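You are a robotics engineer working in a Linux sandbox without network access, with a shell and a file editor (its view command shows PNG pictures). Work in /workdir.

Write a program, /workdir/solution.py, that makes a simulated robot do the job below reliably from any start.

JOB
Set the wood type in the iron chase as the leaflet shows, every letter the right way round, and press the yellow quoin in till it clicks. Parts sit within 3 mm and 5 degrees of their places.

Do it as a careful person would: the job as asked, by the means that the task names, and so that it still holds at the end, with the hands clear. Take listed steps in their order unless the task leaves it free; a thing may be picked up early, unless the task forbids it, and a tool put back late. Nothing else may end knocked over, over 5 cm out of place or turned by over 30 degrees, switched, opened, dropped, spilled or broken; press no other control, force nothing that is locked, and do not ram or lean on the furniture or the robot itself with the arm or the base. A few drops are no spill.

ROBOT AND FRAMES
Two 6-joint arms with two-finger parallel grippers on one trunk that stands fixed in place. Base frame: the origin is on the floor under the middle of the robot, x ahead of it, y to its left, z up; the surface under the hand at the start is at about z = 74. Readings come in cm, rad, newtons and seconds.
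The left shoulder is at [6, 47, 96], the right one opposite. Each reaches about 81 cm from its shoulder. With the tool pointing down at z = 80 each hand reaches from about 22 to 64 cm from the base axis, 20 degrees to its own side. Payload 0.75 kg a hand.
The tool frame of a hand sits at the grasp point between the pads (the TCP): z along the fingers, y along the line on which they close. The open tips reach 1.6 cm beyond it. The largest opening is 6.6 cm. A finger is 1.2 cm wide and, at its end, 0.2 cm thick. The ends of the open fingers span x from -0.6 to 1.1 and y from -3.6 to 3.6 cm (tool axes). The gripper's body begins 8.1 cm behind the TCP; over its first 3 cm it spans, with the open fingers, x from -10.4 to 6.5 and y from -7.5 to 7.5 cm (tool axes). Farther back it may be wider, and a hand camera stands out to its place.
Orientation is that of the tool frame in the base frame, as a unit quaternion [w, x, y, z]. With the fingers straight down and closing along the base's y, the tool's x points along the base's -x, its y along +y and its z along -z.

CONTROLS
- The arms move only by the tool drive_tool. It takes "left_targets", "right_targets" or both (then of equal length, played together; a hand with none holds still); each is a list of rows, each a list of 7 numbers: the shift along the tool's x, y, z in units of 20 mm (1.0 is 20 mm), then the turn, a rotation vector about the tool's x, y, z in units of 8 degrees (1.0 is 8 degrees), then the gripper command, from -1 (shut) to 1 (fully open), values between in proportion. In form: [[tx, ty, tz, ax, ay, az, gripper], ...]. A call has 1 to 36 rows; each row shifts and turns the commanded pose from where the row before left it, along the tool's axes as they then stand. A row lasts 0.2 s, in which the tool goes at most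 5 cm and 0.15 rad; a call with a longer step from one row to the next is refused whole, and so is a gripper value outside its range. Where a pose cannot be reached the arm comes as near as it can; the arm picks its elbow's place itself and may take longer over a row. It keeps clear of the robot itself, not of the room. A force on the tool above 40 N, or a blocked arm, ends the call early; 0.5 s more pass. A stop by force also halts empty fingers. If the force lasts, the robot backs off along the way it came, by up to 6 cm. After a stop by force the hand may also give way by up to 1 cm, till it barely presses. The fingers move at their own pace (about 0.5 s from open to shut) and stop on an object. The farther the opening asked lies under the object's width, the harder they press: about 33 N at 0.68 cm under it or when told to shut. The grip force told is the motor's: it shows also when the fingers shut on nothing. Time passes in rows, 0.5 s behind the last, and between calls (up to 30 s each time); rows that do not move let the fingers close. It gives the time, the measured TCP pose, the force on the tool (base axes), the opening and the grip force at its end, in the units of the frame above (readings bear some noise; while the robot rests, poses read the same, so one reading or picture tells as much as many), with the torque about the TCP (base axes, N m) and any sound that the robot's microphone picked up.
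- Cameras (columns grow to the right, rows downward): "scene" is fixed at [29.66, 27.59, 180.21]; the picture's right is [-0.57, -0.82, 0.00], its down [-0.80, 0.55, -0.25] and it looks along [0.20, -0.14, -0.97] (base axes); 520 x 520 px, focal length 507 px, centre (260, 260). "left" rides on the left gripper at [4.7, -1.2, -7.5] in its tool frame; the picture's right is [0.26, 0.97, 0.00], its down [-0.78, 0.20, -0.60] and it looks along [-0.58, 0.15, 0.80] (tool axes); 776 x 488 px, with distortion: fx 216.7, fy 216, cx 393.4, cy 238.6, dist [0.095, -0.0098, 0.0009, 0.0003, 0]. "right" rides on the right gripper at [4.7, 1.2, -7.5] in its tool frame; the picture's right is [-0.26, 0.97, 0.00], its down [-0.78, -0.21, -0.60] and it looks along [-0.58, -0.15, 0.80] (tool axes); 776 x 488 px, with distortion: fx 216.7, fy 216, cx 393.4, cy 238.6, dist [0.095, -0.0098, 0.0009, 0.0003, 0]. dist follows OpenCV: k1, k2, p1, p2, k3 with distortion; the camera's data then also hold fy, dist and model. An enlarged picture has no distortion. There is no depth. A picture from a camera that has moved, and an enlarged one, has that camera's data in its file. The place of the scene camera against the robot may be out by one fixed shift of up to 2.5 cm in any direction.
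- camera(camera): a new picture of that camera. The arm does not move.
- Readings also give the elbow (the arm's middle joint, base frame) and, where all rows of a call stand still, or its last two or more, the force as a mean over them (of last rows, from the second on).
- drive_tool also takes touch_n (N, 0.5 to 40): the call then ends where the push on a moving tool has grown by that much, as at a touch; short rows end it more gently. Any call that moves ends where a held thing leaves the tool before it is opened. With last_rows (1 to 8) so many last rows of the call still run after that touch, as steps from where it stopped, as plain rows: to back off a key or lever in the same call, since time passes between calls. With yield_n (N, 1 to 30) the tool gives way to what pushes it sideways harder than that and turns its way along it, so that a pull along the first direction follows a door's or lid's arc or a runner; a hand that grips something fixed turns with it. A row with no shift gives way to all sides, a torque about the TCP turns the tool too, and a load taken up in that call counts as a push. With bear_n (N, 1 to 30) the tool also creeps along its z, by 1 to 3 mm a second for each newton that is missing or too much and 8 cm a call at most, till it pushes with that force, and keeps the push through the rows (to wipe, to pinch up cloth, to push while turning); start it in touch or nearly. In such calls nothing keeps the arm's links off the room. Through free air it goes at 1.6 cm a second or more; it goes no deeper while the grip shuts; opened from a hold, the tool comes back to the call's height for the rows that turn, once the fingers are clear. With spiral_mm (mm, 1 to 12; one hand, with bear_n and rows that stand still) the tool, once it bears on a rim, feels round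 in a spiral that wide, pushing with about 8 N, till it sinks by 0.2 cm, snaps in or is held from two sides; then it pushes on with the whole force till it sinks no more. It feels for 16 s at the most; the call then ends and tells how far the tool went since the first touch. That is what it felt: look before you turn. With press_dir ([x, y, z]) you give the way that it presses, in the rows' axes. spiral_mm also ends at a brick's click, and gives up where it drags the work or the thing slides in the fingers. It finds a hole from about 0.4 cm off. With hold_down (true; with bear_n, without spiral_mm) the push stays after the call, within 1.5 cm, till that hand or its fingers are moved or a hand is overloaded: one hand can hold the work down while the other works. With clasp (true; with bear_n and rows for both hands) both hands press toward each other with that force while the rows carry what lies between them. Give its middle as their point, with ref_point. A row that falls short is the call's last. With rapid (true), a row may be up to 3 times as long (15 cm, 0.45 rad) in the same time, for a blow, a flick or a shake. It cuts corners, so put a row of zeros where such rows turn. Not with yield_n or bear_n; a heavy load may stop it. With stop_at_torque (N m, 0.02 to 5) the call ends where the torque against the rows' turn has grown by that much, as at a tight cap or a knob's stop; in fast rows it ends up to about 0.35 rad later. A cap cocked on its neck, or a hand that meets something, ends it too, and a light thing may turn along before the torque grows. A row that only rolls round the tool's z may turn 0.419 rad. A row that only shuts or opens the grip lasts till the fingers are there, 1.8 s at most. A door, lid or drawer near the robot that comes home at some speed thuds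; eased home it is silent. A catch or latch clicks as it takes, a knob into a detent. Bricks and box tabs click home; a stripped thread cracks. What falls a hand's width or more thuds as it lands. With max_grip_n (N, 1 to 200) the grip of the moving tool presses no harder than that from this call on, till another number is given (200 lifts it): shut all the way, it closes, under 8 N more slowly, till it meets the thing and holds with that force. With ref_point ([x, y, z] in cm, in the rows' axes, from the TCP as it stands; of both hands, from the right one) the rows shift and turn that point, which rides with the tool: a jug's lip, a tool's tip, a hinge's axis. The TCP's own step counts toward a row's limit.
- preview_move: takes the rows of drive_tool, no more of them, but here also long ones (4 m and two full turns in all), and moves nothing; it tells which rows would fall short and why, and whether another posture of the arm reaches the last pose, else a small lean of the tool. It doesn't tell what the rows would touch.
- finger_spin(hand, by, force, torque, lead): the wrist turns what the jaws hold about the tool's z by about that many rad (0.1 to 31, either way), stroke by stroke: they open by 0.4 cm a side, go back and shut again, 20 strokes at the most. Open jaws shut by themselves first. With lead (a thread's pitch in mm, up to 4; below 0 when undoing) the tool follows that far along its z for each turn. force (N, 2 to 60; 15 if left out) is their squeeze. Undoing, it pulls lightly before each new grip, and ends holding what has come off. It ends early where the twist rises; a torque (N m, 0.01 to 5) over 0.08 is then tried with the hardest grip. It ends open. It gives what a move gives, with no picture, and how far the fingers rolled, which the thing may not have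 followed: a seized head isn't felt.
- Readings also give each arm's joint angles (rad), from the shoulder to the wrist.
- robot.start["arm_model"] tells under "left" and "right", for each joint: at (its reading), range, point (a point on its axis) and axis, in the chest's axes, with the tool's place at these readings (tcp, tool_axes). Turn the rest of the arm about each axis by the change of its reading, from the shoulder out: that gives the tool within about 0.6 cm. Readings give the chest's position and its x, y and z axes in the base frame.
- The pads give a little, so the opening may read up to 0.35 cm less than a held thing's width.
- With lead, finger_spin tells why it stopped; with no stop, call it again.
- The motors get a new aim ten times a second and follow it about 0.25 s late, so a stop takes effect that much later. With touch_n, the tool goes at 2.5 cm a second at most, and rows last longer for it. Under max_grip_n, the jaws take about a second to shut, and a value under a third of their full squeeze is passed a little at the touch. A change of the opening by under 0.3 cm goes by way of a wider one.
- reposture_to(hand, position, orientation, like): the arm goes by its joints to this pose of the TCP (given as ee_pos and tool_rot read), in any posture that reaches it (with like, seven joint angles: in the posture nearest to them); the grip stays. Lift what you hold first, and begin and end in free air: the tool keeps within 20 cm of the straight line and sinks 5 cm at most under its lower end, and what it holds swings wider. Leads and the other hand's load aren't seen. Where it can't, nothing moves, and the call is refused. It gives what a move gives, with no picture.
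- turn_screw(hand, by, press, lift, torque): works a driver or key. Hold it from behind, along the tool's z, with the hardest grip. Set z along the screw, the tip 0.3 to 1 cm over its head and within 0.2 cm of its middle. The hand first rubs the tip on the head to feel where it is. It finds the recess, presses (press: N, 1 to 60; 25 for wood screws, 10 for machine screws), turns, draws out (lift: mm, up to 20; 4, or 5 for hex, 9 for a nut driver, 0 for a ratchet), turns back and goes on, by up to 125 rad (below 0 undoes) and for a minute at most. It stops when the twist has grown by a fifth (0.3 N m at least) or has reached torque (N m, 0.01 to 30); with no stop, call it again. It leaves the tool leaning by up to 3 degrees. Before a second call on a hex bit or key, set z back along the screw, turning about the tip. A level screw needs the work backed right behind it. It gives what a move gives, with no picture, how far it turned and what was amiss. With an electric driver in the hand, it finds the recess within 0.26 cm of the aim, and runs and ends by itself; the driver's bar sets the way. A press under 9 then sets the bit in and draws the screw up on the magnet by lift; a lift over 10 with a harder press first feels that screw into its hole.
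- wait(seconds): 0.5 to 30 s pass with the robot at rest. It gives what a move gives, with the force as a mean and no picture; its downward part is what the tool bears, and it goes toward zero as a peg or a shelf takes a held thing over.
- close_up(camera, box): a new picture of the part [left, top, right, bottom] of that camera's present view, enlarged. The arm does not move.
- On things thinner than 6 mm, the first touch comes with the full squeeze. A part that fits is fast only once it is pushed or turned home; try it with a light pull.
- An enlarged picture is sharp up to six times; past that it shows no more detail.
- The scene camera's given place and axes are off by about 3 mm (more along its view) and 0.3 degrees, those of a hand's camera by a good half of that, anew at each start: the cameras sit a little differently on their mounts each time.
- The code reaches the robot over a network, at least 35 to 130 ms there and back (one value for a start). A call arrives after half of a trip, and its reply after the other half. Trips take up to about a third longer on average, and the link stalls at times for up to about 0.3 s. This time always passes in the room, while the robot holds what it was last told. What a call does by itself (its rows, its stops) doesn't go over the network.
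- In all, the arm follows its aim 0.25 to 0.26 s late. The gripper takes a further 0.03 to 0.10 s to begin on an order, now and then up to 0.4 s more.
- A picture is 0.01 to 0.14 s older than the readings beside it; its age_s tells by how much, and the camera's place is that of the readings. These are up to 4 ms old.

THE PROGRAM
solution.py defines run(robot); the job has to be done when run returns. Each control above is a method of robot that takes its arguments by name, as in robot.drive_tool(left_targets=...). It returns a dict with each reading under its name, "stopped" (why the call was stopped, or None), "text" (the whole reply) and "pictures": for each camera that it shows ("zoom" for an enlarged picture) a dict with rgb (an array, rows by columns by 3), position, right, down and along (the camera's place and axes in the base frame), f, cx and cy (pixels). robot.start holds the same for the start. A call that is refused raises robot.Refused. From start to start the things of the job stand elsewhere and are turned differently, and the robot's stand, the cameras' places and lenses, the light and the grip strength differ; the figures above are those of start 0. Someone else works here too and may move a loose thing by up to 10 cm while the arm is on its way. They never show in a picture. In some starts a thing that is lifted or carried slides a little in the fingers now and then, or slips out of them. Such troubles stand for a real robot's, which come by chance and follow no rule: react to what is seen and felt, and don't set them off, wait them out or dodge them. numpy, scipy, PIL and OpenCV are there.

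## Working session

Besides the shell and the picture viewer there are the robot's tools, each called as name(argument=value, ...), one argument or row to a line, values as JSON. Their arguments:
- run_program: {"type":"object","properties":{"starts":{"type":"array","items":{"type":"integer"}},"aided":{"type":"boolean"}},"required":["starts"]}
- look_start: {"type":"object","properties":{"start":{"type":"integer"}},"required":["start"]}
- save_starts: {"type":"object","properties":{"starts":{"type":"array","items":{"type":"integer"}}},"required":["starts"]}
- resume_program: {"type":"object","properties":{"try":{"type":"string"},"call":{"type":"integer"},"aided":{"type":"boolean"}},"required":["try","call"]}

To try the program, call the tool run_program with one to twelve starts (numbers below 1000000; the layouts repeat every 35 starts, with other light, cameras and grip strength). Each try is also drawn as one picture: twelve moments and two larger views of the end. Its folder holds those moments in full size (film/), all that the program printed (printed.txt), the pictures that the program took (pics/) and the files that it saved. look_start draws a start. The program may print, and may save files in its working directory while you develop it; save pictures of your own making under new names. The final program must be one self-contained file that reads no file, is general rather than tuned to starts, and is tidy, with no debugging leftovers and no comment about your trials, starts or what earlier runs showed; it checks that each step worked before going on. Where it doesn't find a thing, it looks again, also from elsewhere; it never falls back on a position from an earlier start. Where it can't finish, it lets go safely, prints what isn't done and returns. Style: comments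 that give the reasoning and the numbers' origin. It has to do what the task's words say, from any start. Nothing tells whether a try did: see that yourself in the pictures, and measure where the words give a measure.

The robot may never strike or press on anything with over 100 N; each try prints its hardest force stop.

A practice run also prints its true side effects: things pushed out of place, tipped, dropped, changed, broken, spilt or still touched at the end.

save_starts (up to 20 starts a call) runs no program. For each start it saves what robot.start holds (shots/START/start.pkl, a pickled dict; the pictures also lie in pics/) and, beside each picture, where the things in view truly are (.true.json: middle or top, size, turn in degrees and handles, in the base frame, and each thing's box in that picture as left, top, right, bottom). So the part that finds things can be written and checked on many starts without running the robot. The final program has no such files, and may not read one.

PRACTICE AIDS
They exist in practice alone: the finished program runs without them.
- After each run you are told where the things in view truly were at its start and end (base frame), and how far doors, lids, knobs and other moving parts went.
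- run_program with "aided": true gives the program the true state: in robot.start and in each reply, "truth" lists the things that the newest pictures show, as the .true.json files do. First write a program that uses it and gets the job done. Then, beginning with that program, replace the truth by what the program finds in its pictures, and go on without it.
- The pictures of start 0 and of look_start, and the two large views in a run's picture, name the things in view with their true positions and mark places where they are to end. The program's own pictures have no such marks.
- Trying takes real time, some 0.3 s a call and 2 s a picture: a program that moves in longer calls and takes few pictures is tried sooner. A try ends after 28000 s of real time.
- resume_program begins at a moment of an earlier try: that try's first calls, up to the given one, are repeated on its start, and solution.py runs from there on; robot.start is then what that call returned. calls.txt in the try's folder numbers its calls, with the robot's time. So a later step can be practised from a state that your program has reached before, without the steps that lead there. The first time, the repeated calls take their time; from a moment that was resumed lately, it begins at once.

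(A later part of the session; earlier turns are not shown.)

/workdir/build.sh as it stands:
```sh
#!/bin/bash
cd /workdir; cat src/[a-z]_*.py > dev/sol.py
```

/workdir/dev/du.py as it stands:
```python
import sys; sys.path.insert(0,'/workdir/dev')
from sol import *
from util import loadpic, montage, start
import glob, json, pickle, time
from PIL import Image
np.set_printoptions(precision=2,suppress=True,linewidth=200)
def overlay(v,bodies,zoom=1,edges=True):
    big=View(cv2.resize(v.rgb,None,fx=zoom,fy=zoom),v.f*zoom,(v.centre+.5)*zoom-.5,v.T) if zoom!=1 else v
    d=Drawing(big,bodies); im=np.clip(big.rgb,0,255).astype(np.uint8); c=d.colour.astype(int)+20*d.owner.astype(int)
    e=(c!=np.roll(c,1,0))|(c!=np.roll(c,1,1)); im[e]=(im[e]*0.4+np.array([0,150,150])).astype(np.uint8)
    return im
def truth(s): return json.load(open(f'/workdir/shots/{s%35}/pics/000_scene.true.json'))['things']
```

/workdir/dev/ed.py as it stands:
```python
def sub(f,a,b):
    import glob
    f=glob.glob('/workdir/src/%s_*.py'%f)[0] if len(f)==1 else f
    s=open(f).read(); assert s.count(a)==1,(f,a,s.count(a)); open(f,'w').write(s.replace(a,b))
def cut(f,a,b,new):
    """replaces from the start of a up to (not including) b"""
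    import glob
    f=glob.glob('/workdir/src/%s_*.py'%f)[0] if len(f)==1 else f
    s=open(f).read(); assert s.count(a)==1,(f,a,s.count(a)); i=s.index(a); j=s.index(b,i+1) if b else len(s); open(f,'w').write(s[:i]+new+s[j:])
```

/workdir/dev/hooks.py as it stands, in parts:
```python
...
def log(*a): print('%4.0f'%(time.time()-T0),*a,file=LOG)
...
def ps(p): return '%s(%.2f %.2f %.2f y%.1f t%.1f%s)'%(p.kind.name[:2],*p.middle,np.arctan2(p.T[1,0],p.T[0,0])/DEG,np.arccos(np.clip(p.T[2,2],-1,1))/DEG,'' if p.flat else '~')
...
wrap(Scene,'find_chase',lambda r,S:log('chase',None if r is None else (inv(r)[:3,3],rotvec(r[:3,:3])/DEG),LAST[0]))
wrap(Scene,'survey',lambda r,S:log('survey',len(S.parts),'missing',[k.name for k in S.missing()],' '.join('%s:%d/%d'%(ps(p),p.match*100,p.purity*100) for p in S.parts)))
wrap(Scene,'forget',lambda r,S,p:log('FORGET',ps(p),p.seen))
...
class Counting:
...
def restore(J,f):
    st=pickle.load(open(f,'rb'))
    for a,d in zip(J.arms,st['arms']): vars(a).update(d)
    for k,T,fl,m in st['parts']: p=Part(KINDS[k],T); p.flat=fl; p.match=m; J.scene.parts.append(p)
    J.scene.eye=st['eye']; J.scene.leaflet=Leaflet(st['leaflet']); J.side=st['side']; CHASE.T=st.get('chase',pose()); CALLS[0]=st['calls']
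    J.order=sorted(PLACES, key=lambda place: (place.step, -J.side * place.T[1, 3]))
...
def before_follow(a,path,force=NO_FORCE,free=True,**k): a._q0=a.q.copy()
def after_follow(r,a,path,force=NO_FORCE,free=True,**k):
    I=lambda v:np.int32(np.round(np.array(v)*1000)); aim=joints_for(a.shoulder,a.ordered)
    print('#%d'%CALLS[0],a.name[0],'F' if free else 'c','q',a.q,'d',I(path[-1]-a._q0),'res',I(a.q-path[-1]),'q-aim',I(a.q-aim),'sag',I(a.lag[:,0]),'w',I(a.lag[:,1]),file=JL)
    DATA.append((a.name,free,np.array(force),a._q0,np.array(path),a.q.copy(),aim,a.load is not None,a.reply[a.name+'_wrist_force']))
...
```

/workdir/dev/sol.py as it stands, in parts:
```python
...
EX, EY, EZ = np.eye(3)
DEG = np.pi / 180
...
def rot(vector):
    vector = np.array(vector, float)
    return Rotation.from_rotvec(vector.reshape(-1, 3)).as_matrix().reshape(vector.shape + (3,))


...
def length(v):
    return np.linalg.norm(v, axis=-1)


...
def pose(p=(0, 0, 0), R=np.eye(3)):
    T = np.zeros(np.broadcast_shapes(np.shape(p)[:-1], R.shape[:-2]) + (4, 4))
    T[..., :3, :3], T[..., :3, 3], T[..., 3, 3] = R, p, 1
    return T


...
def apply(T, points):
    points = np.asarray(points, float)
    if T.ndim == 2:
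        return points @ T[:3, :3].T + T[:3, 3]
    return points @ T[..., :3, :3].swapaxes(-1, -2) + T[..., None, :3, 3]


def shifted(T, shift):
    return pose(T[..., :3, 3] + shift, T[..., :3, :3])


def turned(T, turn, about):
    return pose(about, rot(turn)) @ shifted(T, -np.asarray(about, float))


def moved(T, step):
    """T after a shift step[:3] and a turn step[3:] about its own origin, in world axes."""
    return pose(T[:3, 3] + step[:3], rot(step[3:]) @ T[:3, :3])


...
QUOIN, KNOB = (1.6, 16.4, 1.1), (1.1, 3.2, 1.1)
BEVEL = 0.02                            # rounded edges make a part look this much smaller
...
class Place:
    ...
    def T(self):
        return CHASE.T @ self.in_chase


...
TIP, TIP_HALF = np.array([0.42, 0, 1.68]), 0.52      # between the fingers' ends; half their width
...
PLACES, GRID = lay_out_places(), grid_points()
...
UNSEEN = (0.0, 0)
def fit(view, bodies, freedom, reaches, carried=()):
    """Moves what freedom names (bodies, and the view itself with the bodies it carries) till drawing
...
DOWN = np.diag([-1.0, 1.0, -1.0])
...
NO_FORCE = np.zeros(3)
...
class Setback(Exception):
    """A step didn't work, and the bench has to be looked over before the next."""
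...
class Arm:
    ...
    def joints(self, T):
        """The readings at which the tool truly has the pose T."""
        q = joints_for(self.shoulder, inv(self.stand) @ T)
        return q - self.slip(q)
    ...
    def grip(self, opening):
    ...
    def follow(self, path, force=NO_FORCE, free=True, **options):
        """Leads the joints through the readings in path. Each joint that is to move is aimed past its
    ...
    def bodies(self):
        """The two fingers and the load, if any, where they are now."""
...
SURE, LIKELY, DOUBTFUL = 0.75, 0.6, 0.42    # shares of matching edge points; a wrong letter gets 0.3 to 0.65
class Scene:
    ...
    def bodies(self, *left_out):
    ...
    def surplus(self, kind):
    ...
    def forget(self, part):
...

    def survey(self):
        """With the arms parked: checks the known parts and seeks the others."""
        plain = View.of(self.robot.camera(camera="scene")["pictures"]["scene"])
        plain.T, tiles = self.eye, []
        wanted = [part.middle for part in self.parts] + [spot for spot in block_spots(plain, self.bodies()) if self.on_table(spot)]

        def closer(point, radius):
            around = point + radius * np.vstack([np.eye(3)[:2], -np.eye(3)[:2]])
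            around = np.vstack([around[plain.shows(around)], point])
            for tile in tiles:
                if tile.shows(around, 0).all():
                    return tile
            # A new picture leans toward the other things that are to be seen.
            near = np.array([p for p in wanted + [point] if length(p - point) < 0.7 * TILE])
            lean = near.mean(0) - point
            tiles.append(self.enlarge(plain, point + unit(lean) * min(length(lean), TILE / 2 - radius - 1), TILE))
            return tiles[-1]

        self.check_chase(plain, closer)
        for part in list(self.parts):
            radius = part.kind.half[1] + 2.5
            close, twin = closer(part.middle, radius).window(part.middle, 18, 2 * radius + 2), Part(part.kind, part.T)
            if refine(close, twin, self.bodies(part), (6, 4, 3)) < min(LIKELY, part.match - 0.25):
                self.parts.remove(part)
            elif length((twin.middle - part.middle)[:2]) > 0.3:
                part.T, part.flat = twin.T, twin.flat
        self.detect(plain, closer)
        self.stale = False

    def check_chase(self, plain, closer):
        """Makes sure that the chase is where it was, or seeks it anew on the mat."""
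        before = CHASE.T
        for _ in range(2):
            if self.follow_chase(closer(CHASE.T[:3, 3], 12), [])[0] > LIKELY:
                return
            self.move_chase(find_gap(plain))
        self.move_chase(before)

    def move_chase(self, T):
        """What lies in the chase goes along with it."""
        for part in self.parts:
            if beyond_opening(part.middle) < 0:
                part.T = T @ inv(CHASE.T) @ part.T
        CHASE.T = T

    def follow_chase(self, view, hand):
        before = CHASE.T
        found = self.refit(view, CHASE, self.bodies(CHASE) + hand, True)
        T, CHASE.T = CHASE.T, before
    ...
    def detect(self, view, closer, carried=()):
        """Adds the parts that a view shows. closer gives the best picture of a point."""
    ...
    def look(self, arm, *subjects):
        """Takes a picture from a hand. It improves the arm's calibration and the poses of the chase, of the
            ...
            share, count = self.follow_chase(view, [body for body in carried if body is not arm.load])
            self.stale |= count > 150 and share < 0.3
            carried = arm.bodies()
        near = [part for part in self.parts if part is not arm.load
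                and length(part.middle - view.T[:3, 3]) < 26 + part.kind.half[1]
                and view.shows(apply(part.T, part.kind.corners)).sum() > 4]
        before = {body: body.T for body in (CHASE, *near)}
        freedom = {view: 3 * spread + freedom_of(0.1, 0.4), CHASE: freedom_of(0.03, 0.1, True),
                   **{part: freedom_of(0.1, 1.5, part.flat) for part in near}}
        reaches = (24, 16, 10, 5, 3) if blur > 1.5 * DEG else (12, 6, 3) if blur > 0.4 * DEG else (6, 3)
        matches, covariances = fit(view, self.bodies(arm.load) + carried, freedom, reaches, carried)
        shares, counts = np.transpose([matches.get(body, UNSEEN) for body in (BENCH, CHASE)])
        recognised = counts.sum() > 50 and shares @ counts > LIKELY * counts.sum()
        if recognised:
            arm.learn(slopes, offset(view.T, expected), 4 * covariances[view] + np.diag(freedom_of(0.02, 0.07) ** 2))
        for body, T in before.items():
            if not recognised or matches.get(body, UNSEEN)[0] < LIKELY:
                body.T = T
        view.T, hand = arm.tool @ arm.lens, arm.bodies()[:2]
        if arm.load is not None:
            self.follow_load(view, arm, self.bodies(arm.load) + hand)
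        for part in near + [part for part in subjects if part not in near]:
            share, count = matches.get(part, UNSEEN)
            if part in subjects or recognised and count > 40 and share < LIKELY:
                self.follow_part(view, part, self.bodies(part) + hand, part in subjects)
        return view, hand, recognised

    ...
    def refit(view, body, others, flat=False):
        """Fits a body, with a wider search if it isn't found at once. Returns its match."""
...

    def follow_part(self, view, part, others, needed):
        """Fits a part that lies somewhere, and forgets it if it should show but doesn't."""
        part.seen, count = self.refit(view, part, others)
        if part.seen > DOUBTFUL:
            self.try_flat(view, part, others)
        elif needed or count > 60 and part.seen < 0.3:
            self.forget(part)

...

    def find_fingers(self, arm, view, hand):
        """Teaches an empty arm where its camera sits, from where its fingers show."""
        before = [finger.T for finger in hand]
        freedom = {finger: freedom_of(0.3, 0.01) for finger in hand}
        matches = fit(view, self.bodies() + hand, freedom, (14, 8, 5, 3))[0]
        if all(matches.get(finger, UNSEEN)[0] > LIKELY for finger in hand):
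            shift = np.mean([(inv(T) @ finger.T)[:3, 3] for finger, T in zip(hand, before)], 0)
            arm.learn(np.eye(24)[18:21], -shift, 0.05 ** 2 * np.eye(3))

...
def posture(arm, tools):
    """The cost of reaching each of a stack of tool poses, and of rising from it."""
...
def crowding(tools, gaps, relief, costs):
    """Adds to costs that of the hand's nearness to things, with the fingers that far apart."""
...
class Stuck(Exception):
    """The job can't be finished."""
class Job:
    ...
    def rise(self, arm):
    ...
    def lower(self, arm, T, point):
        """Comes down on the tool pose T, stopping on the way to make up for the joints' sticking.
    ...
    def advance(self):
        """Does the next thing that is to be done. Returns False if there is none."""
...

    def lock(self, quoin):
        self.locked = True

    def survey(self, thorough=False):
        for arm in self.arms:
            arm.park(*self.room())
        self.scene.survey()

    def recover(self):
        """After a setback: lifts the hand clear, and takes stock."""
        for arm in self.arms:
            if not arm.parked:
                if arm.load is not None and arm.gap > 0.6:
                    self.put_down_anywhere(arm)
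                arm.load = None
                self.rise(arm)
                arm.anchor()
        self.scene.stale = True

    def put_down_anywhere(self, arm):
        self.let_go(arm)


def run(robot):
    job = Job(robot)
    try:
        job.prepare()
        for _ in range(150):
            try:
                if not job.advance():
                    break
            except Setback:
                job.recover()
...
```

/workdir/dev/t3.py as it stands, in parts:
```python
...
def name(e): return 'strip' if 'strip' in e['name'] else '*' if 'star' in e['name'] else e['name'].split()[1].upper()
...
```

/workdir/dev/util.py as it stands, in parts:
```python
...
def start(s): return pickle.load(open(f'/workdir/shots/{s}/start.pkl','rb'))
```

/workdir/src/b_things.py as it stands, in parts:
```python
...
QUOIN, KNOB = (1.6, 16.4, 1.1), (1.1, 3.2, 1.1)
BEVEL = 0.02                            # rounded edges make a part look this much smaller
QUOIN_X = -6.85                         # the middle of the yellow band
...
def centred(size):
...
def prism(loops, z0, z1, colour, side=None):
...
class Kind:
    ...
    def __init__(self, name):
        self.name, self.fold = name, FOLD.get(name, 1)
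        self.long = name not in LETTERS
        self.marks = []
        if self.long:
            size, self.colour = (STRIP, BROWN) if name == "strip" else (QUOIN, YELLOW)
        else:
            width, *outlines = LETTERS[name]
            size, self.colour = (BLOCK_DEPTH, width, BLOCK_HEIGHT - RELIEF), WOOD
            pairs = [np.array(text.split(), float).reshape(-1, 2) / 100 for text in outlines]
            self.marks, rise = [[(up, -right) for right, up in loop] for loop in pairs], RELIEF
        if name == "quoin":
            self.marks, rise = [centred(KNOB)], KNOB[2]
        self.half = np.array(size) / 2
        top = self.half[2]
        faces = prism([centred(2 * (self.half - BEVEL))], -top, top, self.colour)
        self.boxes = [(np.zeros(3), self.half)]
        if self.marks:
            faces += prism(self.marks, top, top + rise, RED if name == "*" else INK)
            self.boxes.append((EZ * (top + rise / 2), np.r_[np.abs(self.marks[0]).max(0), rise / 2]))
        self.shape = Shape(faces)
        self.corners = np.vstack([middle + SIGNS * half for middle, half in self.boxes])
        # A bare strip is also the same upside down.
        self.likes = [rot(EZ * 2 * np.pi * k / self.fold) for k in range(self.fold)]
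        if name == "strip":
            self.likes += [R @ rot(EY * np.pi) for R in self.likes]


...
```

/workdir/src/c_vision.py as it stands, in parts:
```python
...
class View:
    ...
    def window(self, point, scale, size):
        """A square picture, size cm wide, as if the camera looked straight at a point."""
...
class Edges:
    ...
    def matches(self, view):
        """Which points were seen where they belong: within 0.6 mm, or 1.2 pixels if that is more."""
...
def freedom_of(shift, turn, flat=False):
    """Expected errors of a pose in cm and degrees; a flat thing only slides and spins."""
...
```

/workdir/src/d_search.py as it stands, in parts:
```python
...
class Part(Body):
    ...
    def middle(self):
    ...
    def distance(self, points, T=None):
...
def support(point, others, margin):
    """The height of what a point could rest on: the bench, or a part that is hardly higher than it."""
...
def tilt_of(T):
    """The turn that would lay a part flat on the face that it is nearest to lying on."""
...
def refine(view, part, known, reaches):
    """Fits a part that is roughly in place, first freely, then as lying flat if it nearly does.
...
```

View /workdir/pics/t.png

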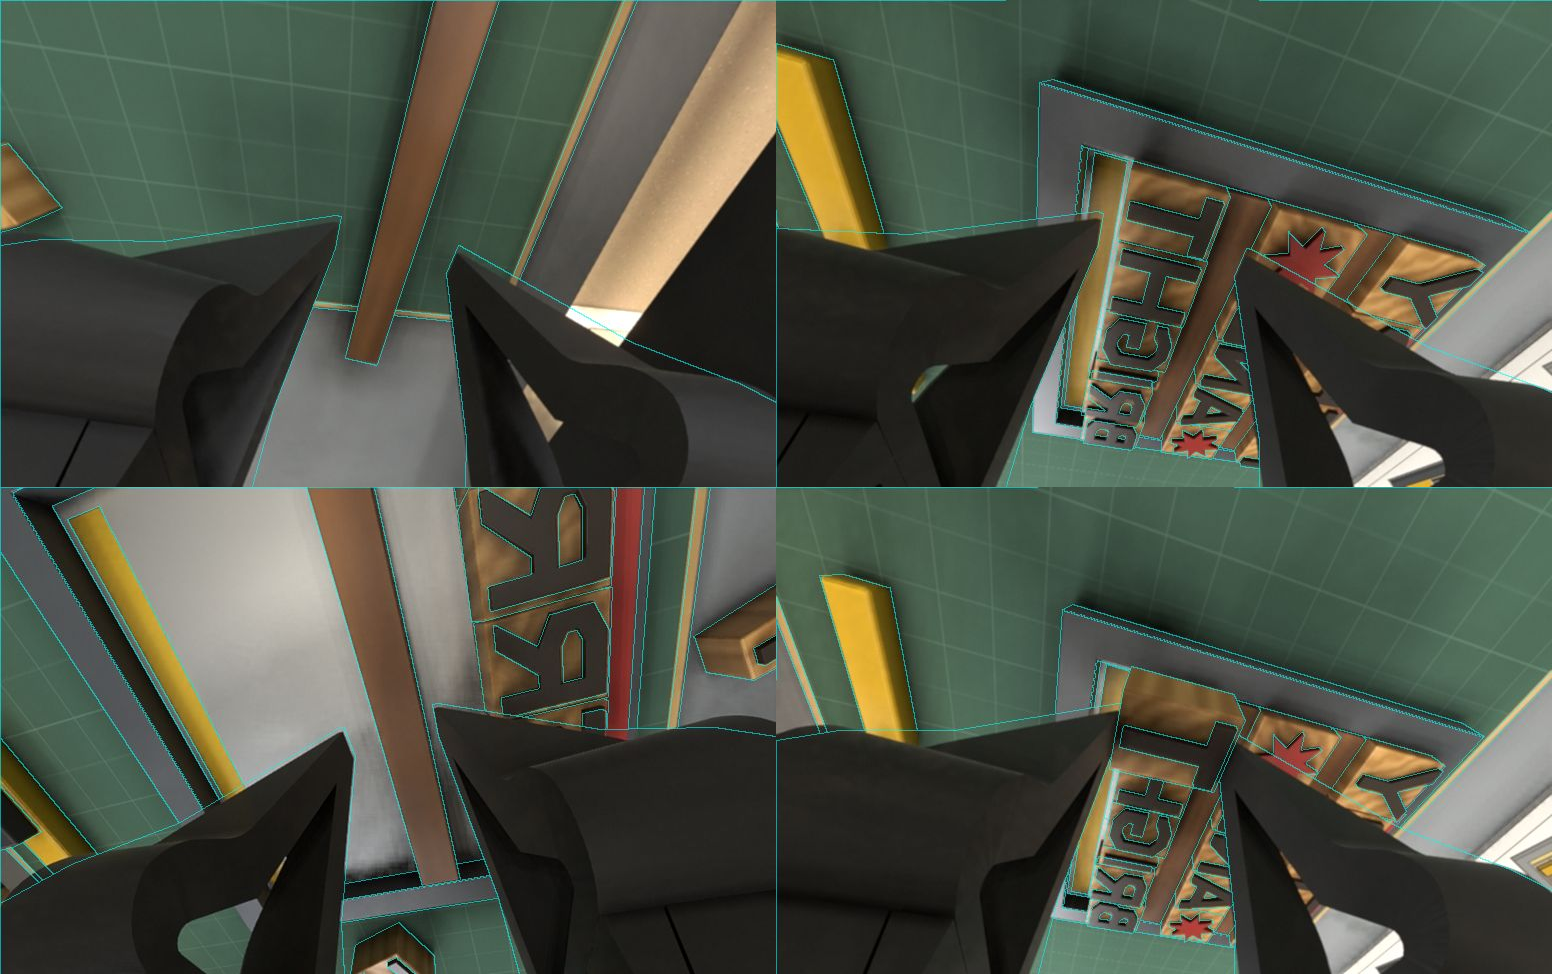

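```bash
cd /workdir/dev && python - <<'E'
from ed import *
sub('b',"faces = prism([centred(2 * (self.half - BEVEL))], -top, top, self.colour)","faces = prism([centred(2 * (self.half - BEVEL * (not self.long)))], -top, top, self.colour)")
sub('b',"# rounded edges make a part look this much smaller","# rounded edges make a block look this much smaller")
sub('g',"**{part: freedom_of(0.1, 1.5, part.flat) for part in near}}","**{part: freedom_of(0.06, 1, part.flat) for part in near}}")
sub('g',"""        for part in near + [part for part in subjects if part not in near]:
            share, count = matches.get(part, UNSEEN)
            if part in subjects or recognised and count > 40 and share < LIKELY:
                self.follow_part(view, part, self.bodies(part) + hand, part in subjects)
""","""        for part in near:
            share, count = matches.get(part, UNSEEN)
            self.stale |= recognised and part not in subjects and count > 80 and share < 0.25
        for part in subjects:
            self.follow_part(view, part, self.bodies(part) + hand)
""")
cut('g',"    def follow_part(self, view, part, others, needed):","    def find_fingers(",'''    def follow_part(self, view, part, others):
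        """Fits a part that lies somewhere, or forgets it if it doesn't show."""
        part.seen = self.refit(view, part, others)[0]
        if part.seen < DOUBTFUL:
            return self.forget(part)
        # One picture tells the distance of a bar and the tilt of anything poorly. But whatever a part can
        # lean on is 0.9 cm high at least, so one that seems to lie nearly flat does.
        level = turned(part.T, tilt_of(part.T), part.middle)
        bottom = apply(level, part.kind.corners)[:, 2].min()
        hover = bottom - support(np.r_[part.middle[:2], bottom], [b for b in others if isinstance(b, Part)], -0.3)
        slope = np.abs(part.T[2, :3] - level[2, :3]) * 2 * part.kind.half
        part.flat = slope.max() < 0.55 and abs(hover) < (0.5 if part.kind.long else 0.35)
        if part.flat:
            ray = part.middle - view.T[:3, 3]
            part.T = shifted(level, -ray * hover / ray[2])
            fit(view, others + [part], {part: freedom_of(0.2, 3, True)}, (5, 3))

''')
cut('g',"        for part in list(self.parts):\n            radius","    def check_chase",'''        for part in list(self.parts):
            if not self.confirm(part, closer):
                self.parts.remove(part)
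        # Packed type is hard to make out afresh, so what is missing is first sought at its place.
        for place in PLACES:
            twin = Part(place.kind, place.T)
            twin.flat, twin.match = True, 1.0
            if (self.surplus(place.kind) < 0 and all(part.distance(twin.middle) > 0.3 for part in self.parts)
                    and self.confirm(twin, closer)):
                twin.match = twin.seen
                self.parts.append(twin)
        self.detect(plain, closer)
        self.stale = False

    def confirm(self, part, closer):
        """Whether a part is still there. The hands' cameras measure better, so its pose is
        changed only if it has clearly moved."""
        radius, others = part.kind.half[1] + 2.5, self.bodies(part)
        close, twin = closer(part.middle, radius).window(part.middle, 18, 2 * radius + 2), Part(part.kind, part.T)
        least, twin.flat = min(LIKELY, part.match - 0.25), part.flat
        part.seen = fit(close, others + [twin], {twin: freedom_of(0.15, 2, part.flat)}, (5, 3))[0].get(twin, UNSEEN)[0]
        if part.seen < least:
            twin.T = part.T
            part.seen = refine(close, twin, others, (6, 4, 3))
        if part.seen >= least and length((twin.middle - part.middle)[:2]) > 0.3:
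            part.T, part.flat = twin.T, twin.flat
        return part.seen >= least

''')
sub('hooks.py',"' '.join('%s:%d/%d'%(ps(p),p.match*100,p.purity*100) for p in S.parts)))","' '.join('%s:%d/%d'%(p.kind.name[:2],p.match*100,p.seen*100) for p in S.parts)) or log('  poses',*map(ps,S.parts)))")
E
cd ..; ./build.sh; sed -i 's/fingers"/fingers\\|  poses"/' dev/lg
cat > dev/x3.py <<'E'
from hooks import *
def run(robot):
    C=Counting(robot); C.start=start(0)
    J=Job(C); restore(J,'/workdir/runs/022_start14/st/416.pkl')
    for p in J.scene.parts:
        pl=min(PLACES,key=lambda pl:length(pl.T[:3,3]-p.middle)+100*(pl.kind is not p.kind))
        if length(pl.T[:3,3]-p.middle)<2 and not p.flat: log('fix',ps(p)); p.T=shifted(pl.T,-.1*EY); p.flat=True
    J.survey()
    for k in range(2):
        J.advance()
    J.survey()
E
echo x3 > dev/which
```

```text
(no output)
```

resume_program(
  try="022_start14",
  call=416,
)

```text
start 14: the program crashed; ended at 870 s after 16 calls; force stops 0; side effects: type n1 is still touched; type g1 is still touched; picture: runs/023_start14/film.png
truly, at the start (base frame, cm): letter m block middle [42.7, -23.7, 76.1], turned -93.0 degrees; letter e block middle [28.2, -29.3, 76.1], turned 152.0 degrees; letter r block middle [39.9, 23.7, 76.1], turned -111.0 degrees; letter r block middle [32.9, -15.4, 76.1], turned -138.0 degrees; letter y block middle [51.2, 28.6, 76.1], turned -109.0 degrees; spacing strip middle [28.6, 26.8, 75.5], turned -98.0 degrees; star ornament middle [56.4, -20.6, 75.6], turned -59.0 degrees; letter a block middle [52.5, -27.9, 76.1], turned -26.0 degrees; letter n block middle [55.7, -13.2, 75.7], turned 34.0 degrees; letter d block middle [56.7, -6.7, 75.2], turned -144.0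 degrees; star ornament middle [56.2, 17.2, 75.6], turned -166.0 degrees; spacing strip middle [26.7, -17.6, 75.5], turned -83.0 degrees; letter b block middle [30.4, 14.3, 76.1], turned 15.0 degrees; letter r block middle [34.9, -33.7, 75.6], turned 148.0 degrees; letter i block middle [57.1, -0.3, 75.2], turned -67.0 degrees; letter g block middle [49.8, 38.5, 75.2], turned 2.0 degrees
truly, at the end (base frame, cm): letter m block middle [49.0, -5.6, 76.4], turned -90.0 degrees; letter e block middle [49.0, -2.1, 76.4], turned -90.0 degrees; letter r block middle [49.0, 3.8, 76.4], turned -90.0 degrees; letter r block middle [49.0, 0.8, 76.4], turned -90.0 degrees; letter y block middle [49.0, 6.9, 76.4], turned -90.0 degrees; spacing strip middle [42.3, 0.5, 75.8], turned -89.0 degrees; star ornament middle [44.7, 7.0, 76.4], turned 1.0 degrees; letter a block middle [44.9, -2.5, 76.4], turned -89.0 degrees; letter n block middle [44.8, 0.9, 76.4], turned 91.0 degrees; letter d block middle [44.7, 3.9, 76.4], turned -89.0 degrees; star ornament middle [45.0, -6.1, 76.4], turned 91.0 degrees; spacing strip middle [31.1, -23.6, 75.5], turned -82.0 degrees; letter b block middle [39.7, -6.4, 76.4], turned -90.0 degrees; letter r block middle [39.2, -3.4, 76.4], turned -90.0 degrees; letter i block middle [39.6, -1.1, 76.4], turned -90.0 degrees; letter g block middle [39.7, 1.5, 76.4], turned -89.0 degrees
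Traceback (most recent call last):
  File "solution.py", line 4, in run
    def run(robot): importlib.import_module(open('/workdir/dev/which').read().strip()).run(robot)
                    ~~~~~~~~~~~~~~~~~~~~~~~~~~~~~~~~~~~~~~~~~~~~~~~~~~~~~~~~~~~~~~~~~~~~~~^^^^^^^
  File "/workdir/dev/x3.py", line 10, in run
    J.advance()
    ~~~~~~~~~^^
  File "/workdir/dev/hooks.py", line 11, in g
    r=f(*a,**k)
  File "/workdir/dev/sol.py", line 1992, in advance
    self.fill(place, loose)
    ~~~~~~~~~^^^^^^^^^^^^^^
  File "/workdir/dev/sol.py", line 2016, in fill
    return self.fetch(other, None, loose)
           ~~~~~~~~~~^^^^^^^^^^^^^^^^^^^^
  File "/workdir/dev/hooks.py", line 40, in g
    try: return f(J,*a,**k)
                ~^^^^^^^^^^
  File "/workdir/dev/sol.py", line 2027, in fetch
    return self.carry(route, place)
           ~~~~~~~~~~^^^^^^^^^^^^^^
  File "/workdir/dev/sol.py", line 1927, in carry
    self.put(route, self.take(route), place)
                    ~~~~~~~~~^^^^^^^
  File "/workdir/dev/hooks.py", line 40, in g
    try: return f(J,*a,**k)
                ~^^^^^^^^^^
  File "/workdir/dev/sol.py", line 1854, in take
    raise Setback(f"the fingers didn't get down beside {part.kind.name}")
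sol.Setback: the fingers didn't get down beside strip
```

```bash
cd /workdir && cut -c1-260 runs/023*/log.txt
```

```text
   0 fix st(-1.54 -0.20 0.95 y-179.9 t3.1~)
   0 fix st(3.57 -0.06 0.91 y0.4 t2.8~)
   0 fix R(6.08 3.40 1.41 y-0.1 t1.1~)
   0 fix H(-4.07 3.87 1.39 y-179.7 t2.1~)
   0 fix R(6.28 0.27 1.30 y1.1 t4.6~)
   0 fix I(-4.31 -1.44 1.34 y-0.1 t34.7~)
  29 survey 17 missing ['G', '*'] st:94/72 st:95/61 qu:84/81 Y:89/92 M:93/79 R:92/84 R:91/82 E:97/76 D:62/62 R:73/73 T:87/0 H:77/0 *:87/0 I:81/0 A:50/0 N:51/0 B:51/0
  29   poses st(-1.61 -0.15 0.88 y0.0 t0.1) st(3.49 -0.15 0.89 y0.0 t0.1) qu(-16.58 0.00 0.55 y0.2 t0.0) Y(6.09 6.58 1.27 y-0.5 t0.3) M(6.05 -6.11 1.31 y-0.3 t0.2) R(6.04 3.25 1.32 y0.0 t0.1) R(6.04 0.25 1.32 y0.0 t0.1) E(6.16 -2.47 1.31 y0.1 t0.1) D(1.47 3.31
  29 > fetch ('strip', False) #423
  29   grasp cost 1.5 l w 1.7 tip [ 0.    0.   -0.22] lean 0
  29 > take st(-1.61 -0.15 0.88 y0.0 t0.1) #423
  29   grasp cost 1.5 l w 1.7 tip [ 0.    0.   -0.22] lean 0
  39 look 1 l ok 0.79/205 0.99/340 ch [ 0.04 -0.03  0.07] corr 0.00 0.00 st(-0.86 1.09 0.88 y1.8 t0.0) 0.63
  39   grasp cost 4.9 r w 1.7 tip [ 0.    0.   -0.05] lean 20
  50 look 2 r ok 0.99/130 0.84/371 ch [ 0.05 -0.04  0.06] corr 0.00 0.00 st(-0.85 1.07 0.87 y1.8 t0.0) 0.56
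  50   grasp cost 3.3 r w 1.7 tip [ 0.    0.   -0.13] lean 10
  56   lower r lean 10 elbow 0.81 [0.34 0.41 1.88]
  56 !! Setback the fingers didn't get down beside strip #432
```

```bash
cd /workdir/dev && python - <<'E'
from ed import *
cut('i',"    def lock(self, quoin):","    def survey(",'''    def lock(self, quoin):
        """Presses the quoin's knob straight down with the closed fingertips, harder and harder till it clicks."""
        turns = np.array([rot(rot(EZ * heading * DEG) @ EY * lean * DEG) @ rot(EZ * roll * DEG) @ DOWN
                          for heading in range(0, 360, 30) for lean in (0, 8, 16) for roll in range(0, 360, 30)])

        def tools():
            return pose(apply(quoin.T, EZ * (quoin.kind.half[2] + KNOB[2])), turns) @ pose(-TIP)

        relief = self.relief(quoin)
        costs = np.array([crowding(tools(), 0, relief, posture(arm, tools())) + 0.3 * arm.parked for arm in self.arms])
        which, k = np.unravel_index((costs + np.abs(turns[:, :, 1] @ quoin.T[:3, 1])).argmin(), costs.shape)
        arm = self.arms[which]
        arm.opening = 4.0
        self.hover(arm, tools()[k])
        self.scene.look(arm, quoin)
        if quoin not in self.scene.parts:
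            raise Setback("the quoin isn't where it was")
        arm.grip(0)
        self.lower(arm, tools()[k], TIP)
        for force in (4, 8, 12, 16, 20, 25, 30):
            arm.follow([arm.joints(tools()[k])] * 3, force=-force * EZ, free=False)
            if "click" in arm.reply["text"]:
                self.locked = True
                break
        arm.follow([arm.q] * 3, free=False)
        self.rise(arm)
        arm.grip(4.0)
        self.scene.look(arm, quoin)
        if not self.locked:
            raise Stuck("the quoin didn't click")

''')
sub('hooks.py',"""def after_follow(r,a,path,force=NO_FORCE,free=True,**k):
""","""def after_follow(r,a,path,force=NO_FORCE,free=True,**k):
    if length(force)>3: log('  press',force,apply(a.tool,TIP),a.reply[a.name+'_wrist_force'])
""")
E
cd ..; ./build.sh; echo x2 > dev/which; echo '{"n":45}' > dev/cfg.json
```

```text
(no output)
```

run_program(
  starts=[26,33],
)

```text
start 26: the program ran to its end; ended at 2069 s after 1113 calls; force stops 0; side effects: none; picture: runs/024_start26/film.png
truly, at the start (base frame, cm): letter m block middle [48.4, -29.5, 76.1], turned -103.0 degrees; letter e block middle [40.0, -37.1, 75.2], turned -53.0 degrees; letter r block middle [55.9, 4.5, 75.6], turned 6.0 degrees; letter r block middle [34.9, -13.9, 76.1], turned -109.0 degrees; letter y block middle [45.8, 21.7, 76.1], turned 133.0 degrees; spacing strip middle [26.5, 22.0, 75.5], turned -90.0 degrees; star ornament middle [39.6, -29.1, 76.1], turned 88.0 degrees; letter a block middle [46.4, -39.7, 75.2], turned 112.0 degrees; letter n block middle [39.7, -23.7, 76.1], turned -59.0 degrees; letter d block middle [52.9, 32.3, 76.1], turned 94.0 degrees; star ornament middle [58.6, 16.1,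 75.2], turned -111.0 degrees; spacing strip middle [26.5, -21.0, 75.5], turned -90.0 degrees; letter b block middle [47.2, 29.3, 76.1], turned -64.0 degrees; letter r block middle [55.6, -27.5, 75.7], turned -92.0 degrees; letter i block middle [52.4, 38.8, 75.2], turned 74.0 degrees; letter g block middle [31.1, 37.5, 75.2], turned -115.0 degrees
truly, at the end (base frame, cm): letter m block middle [49.1, -5.6, 76.4], turned -90.0 degrees; letter e block middle [49.0, -2.0, 76.4], turned -89.0 degrees; letter r block middle [46.4, 18.5, 76.7], turned -89.0 degrees; letter r block middle [35.9, 18.3, 76.1], turned -150.0 degrees; letter y block middle [45.9, 22.6, 76.1], turned 129.0 degrees; spacing strip middle [26.5, 22.0, 75.5], turned -90.0 degrees; star ornament middle [39.6, -29.1, 76.1], turned 88.0 degrees; letter a block middle [46.4, -39.7, 75.2], turned 112.0 degrees; letter n block middle [39.7, -23.7, 76.1], turned -59.0 degrees; letter d block middle [52.9, 32.3, 76.1], turned 94.0 degrees; star ornament middle [58.6, 16.1, 75.2], turned -111.0 degrees; spacing strip middle [26.5, -21.0, 75.5], turned -90.0 degrees; letter b block middle [47.2, 29.3, 76.1], turned -64.0 degrees; letter r block middle [55.7, -27.5, 75.7], turned -90.0 degrees; letter i block middle [52.4, 38.8, 75.2], turned 74.0 degrees; letter g block middle [31.1, 37.5, 75.2], turned -115.0 degrees
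["R isn't where it was", "R isn't where it was", "R isn't where it was", "R isn't where it was", "R isn't where it was", "R isn't where it was", "R isn't where it was", "R isn't where it was", "R isn't where it was", "E isn't where it was", "R isn't where it was", "R isn't where it was", "R isn't where it was", "R isn't where it was", "R isn't where it was", "R isn't where it was", "R isn't where it was", "R isn't where it was", "R isn't where it was", "R isn't where it was", "R isn't where it was", "R isn't where it was", 'the fingers closed on nothing at R', 'no grasp is left on R', "R isn't where it was", 'no grasp is left on R', "R isn't where it was", 'no grasp is left on R', 'no grasp is left on R', "R isn't where it was", 'no grasp is left on R']

start 33: the program ran to its end; ended at 1426 s after 750 calls; force stops 16, the hardest at 46 N; side effects: none; picture: runs/024_start33/film.png
truly, at the start (base frame, cm): letter m block middle [48.4, -20.5, 76.1], turned -156.0 degrees; letter e block middle [41.9, -28.5, 76.1], turned -167.0 degrees; letter r block middle [33.0, 14.8, 76.1], turned 48.0 degrees; letter r block middle [59.2, -13.5, 75.2], turned -120.0 degrees; letter y block middle [59.1, 16.8, 75.2], turned -115.0 degrees; spacing strip middle [26.5, 22.0, 75.5], turned -90.0 degrees; star ornament middle [27.6, -33.3, 75.2], turned -90.0 degrees; letter a block middle [40.3, -39.1, 75.2], turned -86.0 degrees; letter n block middle [41.3, -13.2, 76.1], turned -144.0 degrees; letter d block middle [30.5, 7.9, 76.1], turned 11.0 degrees; star ornament middle [57.1, 5.7, 75.2], turned 151.0 degrees; spacing strip middle [31.9, -26.6, 75.5], turned -89.0 degrees; letter b block middle [27.5, 40.5, 75.2], turned -27.0 degrees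; letter r block middle [56.0, -6.4, 75.6], turned -177.0 degrees; letter i block middle [35.8, 28.9, 76.1], turned -32.0 degrees; letter g block middle [43.1, 39.5, 75.2], turned -121.0 degrees
truly, at the end (base frame, cm): letter m block middle [48.8, -5.5, 76.4], turned -91.0 degrees; letter e block middle [48.9, -2.0, 76.4], turned -91.0 degrees; letter r block middle [49.0, 3.9, 76.4], turned -91.0 degrees; letter r block middle [38.7, -3.1, 76.4], turned -91.0 degrees; letter y block middle [49.1, 7.0, 76.4], turned -91.0 degrees; spacing strip middle [46.4, 0.5, 75.8], turned -91.0 degrees; star ornament middle [44.0, 7.1, 76.4], turned 179.0 degrees; letter a block middle [43.8, -2.4, 76.4], turned -91.0 degrees; letter n block middle [43.8, 1.0, 76.4], turned -91.0 degrees; letter d block middle [43.9, 4.0, 76.4], turned -91.0 degrees; star ornament middle [43.7, -5.9, 76.4], turned 179.0 degrees; spacing strip middle [41.3, 0.6, 75.8], turned 89.0 degrees; letter b block middle [38.6, -6.1, 76.4], turned -91.0 degrees; letter r block middle [48.9, 0.9, 76.4], turned -91.0 degrees; letter i block middle [38.7, -0.8, 76.4], turned 89.0 degrees; letter g block middle [38.7, 1.5, 76.4], turned -91.0 degrees
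Not done no grasp was found for strip
['heard: snap', 'stopped in row 4 (left hand): the force on the tool passed i', 'stopped in row 4 (left hand): the force on the tool passed i', 'stopped in row 4 (left hand): the force on the tool passed i', 'stopped in row 4 (left hand): the force on the tool passed i', 'stopped in row 4 (left hand): the force on the tool passed i', 'stopped in row 4 (left hand): the force on the tool passed i', 'stopped in row 3 (left hand): the force on the tool passed i', 'stopped in row 4 (left hand): the force on the tool passed i', 'stopped in row 4 (left hand): the force on the tool passed i', 'stopped in row 4 (left hand): the force on the tool passed i', 'stopped in row 4 (left hand): the force on the tool passed i', 'stopped in row 4 (left hand): the force on the tool passed i', 'stopped in row 4 (left hand): the force on the tool passed i', 'stopped in row 4 (left hand): the force on the tool passed i', 'stopped in row 3 (left hand): the force on the tool passed i', 'stopped in row 3 (left hand): the force on the tool passed i', 'heard: pop', 'no grasp was found for strip']
```

```bash
cd /workdir && dev/lg 024_start33 | awk '/take qu/{p=1} p' | head -60 | cut -c1-170
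```

```text
 785 > take qu(-16.60 -0.03 0.55 y0.1 t0.0) #436
 790 look 92 l ok 0.99/254 0.80/210 ch [ 0.17 -0.08 -0.16] corr 0.01 0.01 qu(-16.48 -0.01 0.55 y-0.1 t0.0) 0.92
 791 lower l lean 20 elbow 1.09 [-0.06 0.1 -0.15]
 795 look 93 l ok 0.99/263 0.80/140 ch [ 0.17 -0.08 -0.14] corr 0.00 0.01 qu(-16.50 0.10 4.46 y-0.4 t2.3~) 0.90
 795 > put quoin #442
 795 way True 5 [-7.29 0.34 2.37] [-6.54 -0.16 1.23]
 802 look 94 l ok 0.98/178 0.99/138 ch [ 0.14 -0.05 -0.01] corr 0.00 0.01 qu(-7.63 0.45 4.63 y180.0 t1.2~) 0.87
 802 way True 5 [-7.32 0.36 2.38] [-6.56 -0.14 1.23]
 805 lower l lean 23 elbow 1.36 [-0.08 0.06 -0.02]
 807 slide [ 1.5 -0. 0. ] [-6.41 0.51 2.36] miss [ 0.16 0.15 -0.03] [0.26 0.02 0.07]
 812 slide [ 1. -0. 0.] [-6.41 0.55 2.05] miss [ 0.16 0.19 -0.09] [ 0.2 -0.09 -0.04]
 816 slide [ 1. -1. 0.] [-6.39 -0.37 2.21] miss [ 0.17 -0.22 0.08] [-0.27 -0.3 -0.08]
 821 slide [ 0.6 -0.6 0. ] [-6.47 -0.34 1.22] miss [ 0.1 -0.2 -0.01] [-0.2 -0.23 -0.36]
 826 look 95 l ok 0.98/103 0.96/141 ch [ 0.14 -0.05 0.06] corr 0.00 0.00 qu(-6.73 -0.02 0.85 y-180.0 t0.0) 0.98
 826 > lock #456
 834 look 96 l ok 0.93/195 0.98/117 ch [ 0.21 -0.03 0.12] corr 0.00 0.01 qu(-6.68 0.05 0.85 y-180.0 t0.0) 0.92
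 836 lower l lean 0 elbow 1.03 [ 0.02 -0.01 0.09]
 838 SOUND heard: snap
 838 press [-0. -0. -4.] [-6.72 0.04 2.41] [-3.9, 4.4, 8.6]
 840 press [-0. -0. -8.] [-6.71 0.05 2.41] [1.4, -3.7, 16.4]
 842 press [ -0. -0. -12.] [-6.69 0.07 2.39] [0.7, -1.5, 32.2]
 844 !! Setback stopped in row 4 (left hand): the force on the tool passed its limit at 40 N (the readings are from after the stop); the commanded pos
 844 > recover #465
 852 survey 19 missing [] st:99/93 st:97/78 qu:92/61 M:86/76 A:80/79 Y:84/86 N:93/92 R:80/76 R:82/88 G:95/84 E:83/71 T:92/86 H:73/80 *:94/81 *:94/88 D
 852 > lock #472
 857 look 97 l ok 0.94/202 0.93/128 ch [ 0.18 -0.06 0.1 ] corr 0.00 0.00 qu(-6.71 -0.02 0.85 y-179.9 t0.0) 0.85
 859 lower l lean 0 elbow 1.04 [-0.15 -0.08 0.06]
 861 press [-0. -0. -4.] [-6.81 -0.02 2.41] [-3.8, 5.3, 15.0]
 863 press [-0. -0. -8.] [-6.82 -0. 2.4 ] [-0.1, -1.2, 23.0]
 865 press [ -0. -0. -12.] [-6.8 0. 2.4] [-1.2, 1.5, 29.8]
 867 !! Setback stopped in row 4 (left hand): the force on the tool passed its limit at 43 N (the readings are from after the stop); the commanded pos
 867 > recover #482
 876 survey 19 missing [] st:99/93 st:97/80 qu:92/63 M:86/76 A:80/80 Y:84/86 N:93/92 R:80/76 R:82/80 G:95/86 E:83/70 T:92/86 H:73/79 *:94/83 *:94/89 D
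 876 > lock #489
 882 look 98 l ok 0.91/184 0.95/114 ch [ 0.17 -0.08 -0.02] corr 0.00 0.00 qu(-6.68 -0.01 0.85 y-179.9 t0.0) 0.79
 883 lower l lean 0 elbow 1.03 [ 0.18 0.03 -0.01]
 885 press [-0. -0. -4.] [-6.54 0.1 2.4 ] [-0.7, 3.1, 9.3]
 886 press [-0. -0. -8.] [-6.51 0.1 2.38] [2.4, -1.1, 21.4]
 887 press [ -0. -0. -12.] [-6.5 0.11 2.38] [1.9, -1.5, 31.6]
 889 !! Setback stopped in row 4 (left hand): the force on the tool passed its limit at 42 N (the readings are from after the stop); the commanded pos
 889 > recover #498
 897 survey 19 missing [] st:99/91 st:97/85 qu:92/73 M:86/79 A:80/81 Y:84/84 N:93/90 R:80/77 R:82/81 G:95/84 E:83/78 T:92/83 H:73/81 *:94/83 *:94/92 D
 897 > lock #505
 902 look 99 l ok 0.92/197 0.97/137 ch [ 0.17 -0.05 0.11] corr 0.00 0.00 qu(-6.71 -0.05 0.85 y180.0 t0.0) 0.89
 905 lower l lean 8 elbow 1.16 [-0.02 0.04 -0.06]
 907 press [-0. -0. -4.] [-6.72 -0.01 2.41] [-2.2, 4.2, 15.1]
 908 press [-0. -0. -8.] [-6.71 0.01 2.42] [2.7, -4.8, 20.4]
 910 press [ -0. -0. -12.] [-6.69 0.02 2.41] [2.6, -2.3, 30.8]
 911 !! Setback stopped in row 4 (left hand): the force on the tool passed its limit at 41 N (the readings are from after the stop); the commanded pos
 911 > recover #516
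 919 survey 19 missing [] st:99/94 st:97/88 qu:92/82 M:86/75 A:80/85 Y:84/85 N:93/89 R:80/76 R:82/81 G:95/86 E:83/69 T:92/89 H:73/82 *:94/82 *:94/88 D
 919 > lock #523
 926 look 100 l ok 0.90/204 0.93/122 ch [ 0.18 -0.08 0.11] corr 0.00 0.00 qu(-6.70 -0.01 0.85 y-179.9 t0.0) 0.86
 928 lower l lean 0 elbow 1.03 [-0.06 -0.06 -0.07]
 930 press [-0. -0. -4.] [-6.84 0.02 2.41] [-2.4, 1.9, 4.6]
 931 press [-0. -0. -8.] [-6.8 0.03 2.39] [0.5, -1.9, 24.0]
 933 press [ -0. -0. -12.] [-6.8 0.05 2.39] [3.6, -3.6, 32.6]
 935 !! Setback stopped in row 4 (left hand): the force on the tool passed its limit at 41 N (the readings are from after the stop); the commanded pos
 935 > recover #534
 945 survey 19 missing [] st:99/90 st:97/84 qu:92/72 M:86/81 A:80/77 Y:84/81 N:93/92 R:80/75 R:82/87 G:95/82 E:83/77 T:92/84 H:73/82 *:94/78 *:94/92 D
```

```bash
cd /workdir && W=200 dev/lg 024_start26 | grep -v "slide\| way\|lower" | sed -n '14,48p'
```

```text
 102 look 12 r NO 0.34/90 0.40/714 ch [-0.13 -1.16 0.25] corr 0.00 0.00
 114 look 13 l NO 0.07/233 0.51/812 ch [-0.13 -1.16 0.25] corr 0.00 0.00
 121 look 14 l NO 0.08/237 0.24/743 ch [-0.13 -1.16 0.25] corr 0.00 0.00
 125 look 15 l ok 0.67/453 0.96/617 ch [-0.03 -1.16 0.15] corr 2.32 5.80
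 133 look 16 l ok 0.50/400 0.83/362 ch [ 0.01 -0.97 0.08] corr 0.18 0.47
 138 look 17 l ok 0.62/217 0.85/245 ch [ 0.03 -1.24 0.05] corr 0.08 0.24
 141 look 18 l ok 0.65/105 0.81/562 ch [-0.11 -1.44 -0.15] corr 0.14 0.16
 151 look 19 l ok 0.61/314 0.98/614 ch [-0.03 -1.19 0.02] corr 0.02 0.11
 157 look 20 l ok 0.48/346 0.84/296 ch [-0. -0.99 -0.04] corr 0.02 0.08
 171 survey 19 missing [] st:98/98 st:100/100 qu:89/88 Y:94/96 N:92/89 A:91/93 B:93/91 T:85/85 M:75/72 H:84/88 G:88/88 R:94/94 R:77/74 *:90/96 *:97/96 I:100/96 R:86/86 E:90/92 D:89/92
 171 > take M(5.43 -30.02 1.00 y-12.7 t0.0) #82
 180 look 21 r ok 0.91/118 0.00/0 ch [ 0.01 -0.72 -0.07] corr 0.69 0.68 M(5.41 -30.01 1.00 y-12.7 t0.0) 0.82
 188 look 22 r ok 0.92/136 0.00/0 ch [ 0.01 -0.72 -0.07] corr 0.04 0.12 M(4.94 -30.11 4.34 y-12.4 t0.6~) 0.87
 188 > put M #90
 193 look 23 r NO 0.15/203 0.69/383 ch [ 1.08 0.32 -0.46] corr 0.00 0.00 M(5.41 -6.54 4.74 y-0.6 t0.4~) 0.90
 210 look 24 r NO 0.34/206 0.51/283 ch [ 1.08 0.32 -0.46] corr 0.00 0.00 M(6.69 -5.69 1.60 y-0.4 t28.3~) 0.79
 210 > take M(6.69 -5.69 1.60 y-0.4 t28.3~) #102
 213 look 25 r NO 0.24/203 0.20/235 ch [ 1.08 0.32 -0.46] corr 0.00 0.00 M(5.74 -5.86 1.68 y0.7 t25.6~) 0.85
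 222 look 26 r NO 0.32/145 0.14/209 ch [ 1.08 0.32 -0.46] corr 0.00 0.00 M(5.70 -5.83 6.02 y1.5 t25.7~) 0.83
 222 > put M #111
 226 look 27 r ok 0.39/123 0.75/299 ch [ 0.71 0.23 -0.9 ] corr 0.16 0.16 M(6.40 -5.52 4.41 y-1.1 t2.3~) 0.83
 240 look 28 r ok 0.72/139 0.69/377 ch [ 0.57 0.19 -1.02] corr 0.05 0.09 M(6.07 -5.45 1.30 y-0.8 t0.0) 0.85
 254 survey 19 missing [] st:98/99 st:100/100 qu:89/84 Y:94/96 N:92/90 A:91/92 B:93/90 T:85/87 M:75/87 H:84/86 G:88/87 R:94/95 R:77/77 *:90/92 *:97/96 I:100/96 R:86/83 E:90/91 D:89/92
 255 > take E(-3.04 -37.60 0.10 y37.2 t0.0) #134
 260 look 29 r NO 0.24/104 0.00/0 ch [ 0.02 -0.01 -0.03] corr 0.00 0.00 E(-3.45 -37.89 0.10 y36.7 t0.0) 0.97
 267 look 30 r NO 0.30/132 0.00/0 ch [ 0.02 -0.01 -0.03] corr 0.00 0.00 E(-3.38 -37.81 5.44 y37.1 t1.0~) 0.97
 267 > put E #143
 272 look 31 r ok 0.87/68 0.77/528 ch [ 0.03 0.02 -0.02] corr 0.18 0.28 E(5.13 -1.55 4.65 y0.0 t7.8~) 0.90
 280 look 32 r ok 0.78/99 0.87/550 ch [-0.05 -0.24 0.1 ] corr 0.08 0.24 E(5.82 -2.32 1.30 y-0.0 t0.0) 0.95
 291 survey 19 missing [] st:98/99 st:100/100 qu:89/84 Y:94/95 N:92/89 A:91/93 B:93/91 T:85/84 M:75/81 H:84/86 G:88/90 R:94/94 R:77/75 *:90/91 *:97/96 I:100/96 R:86/83 E:90/75 D:89/89
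 291 > take R(12.89 4.02 0.62 y96.3 t23.8~) #164
 297 FORGET R(12.89 4.02 0.62 y96.3 t23.8~) 0.27380952380952384
 297 look 33 l ok 0.93/141 0.51/143 ch [ 0.03 -0.01 -0.01] corr 0.15 0.17 R(12.89 4.02 0.62 y96.3 t23.8~) 0.27 LOST
 297 !! Setback R isn't where it was #167
 297 > recover #167
```

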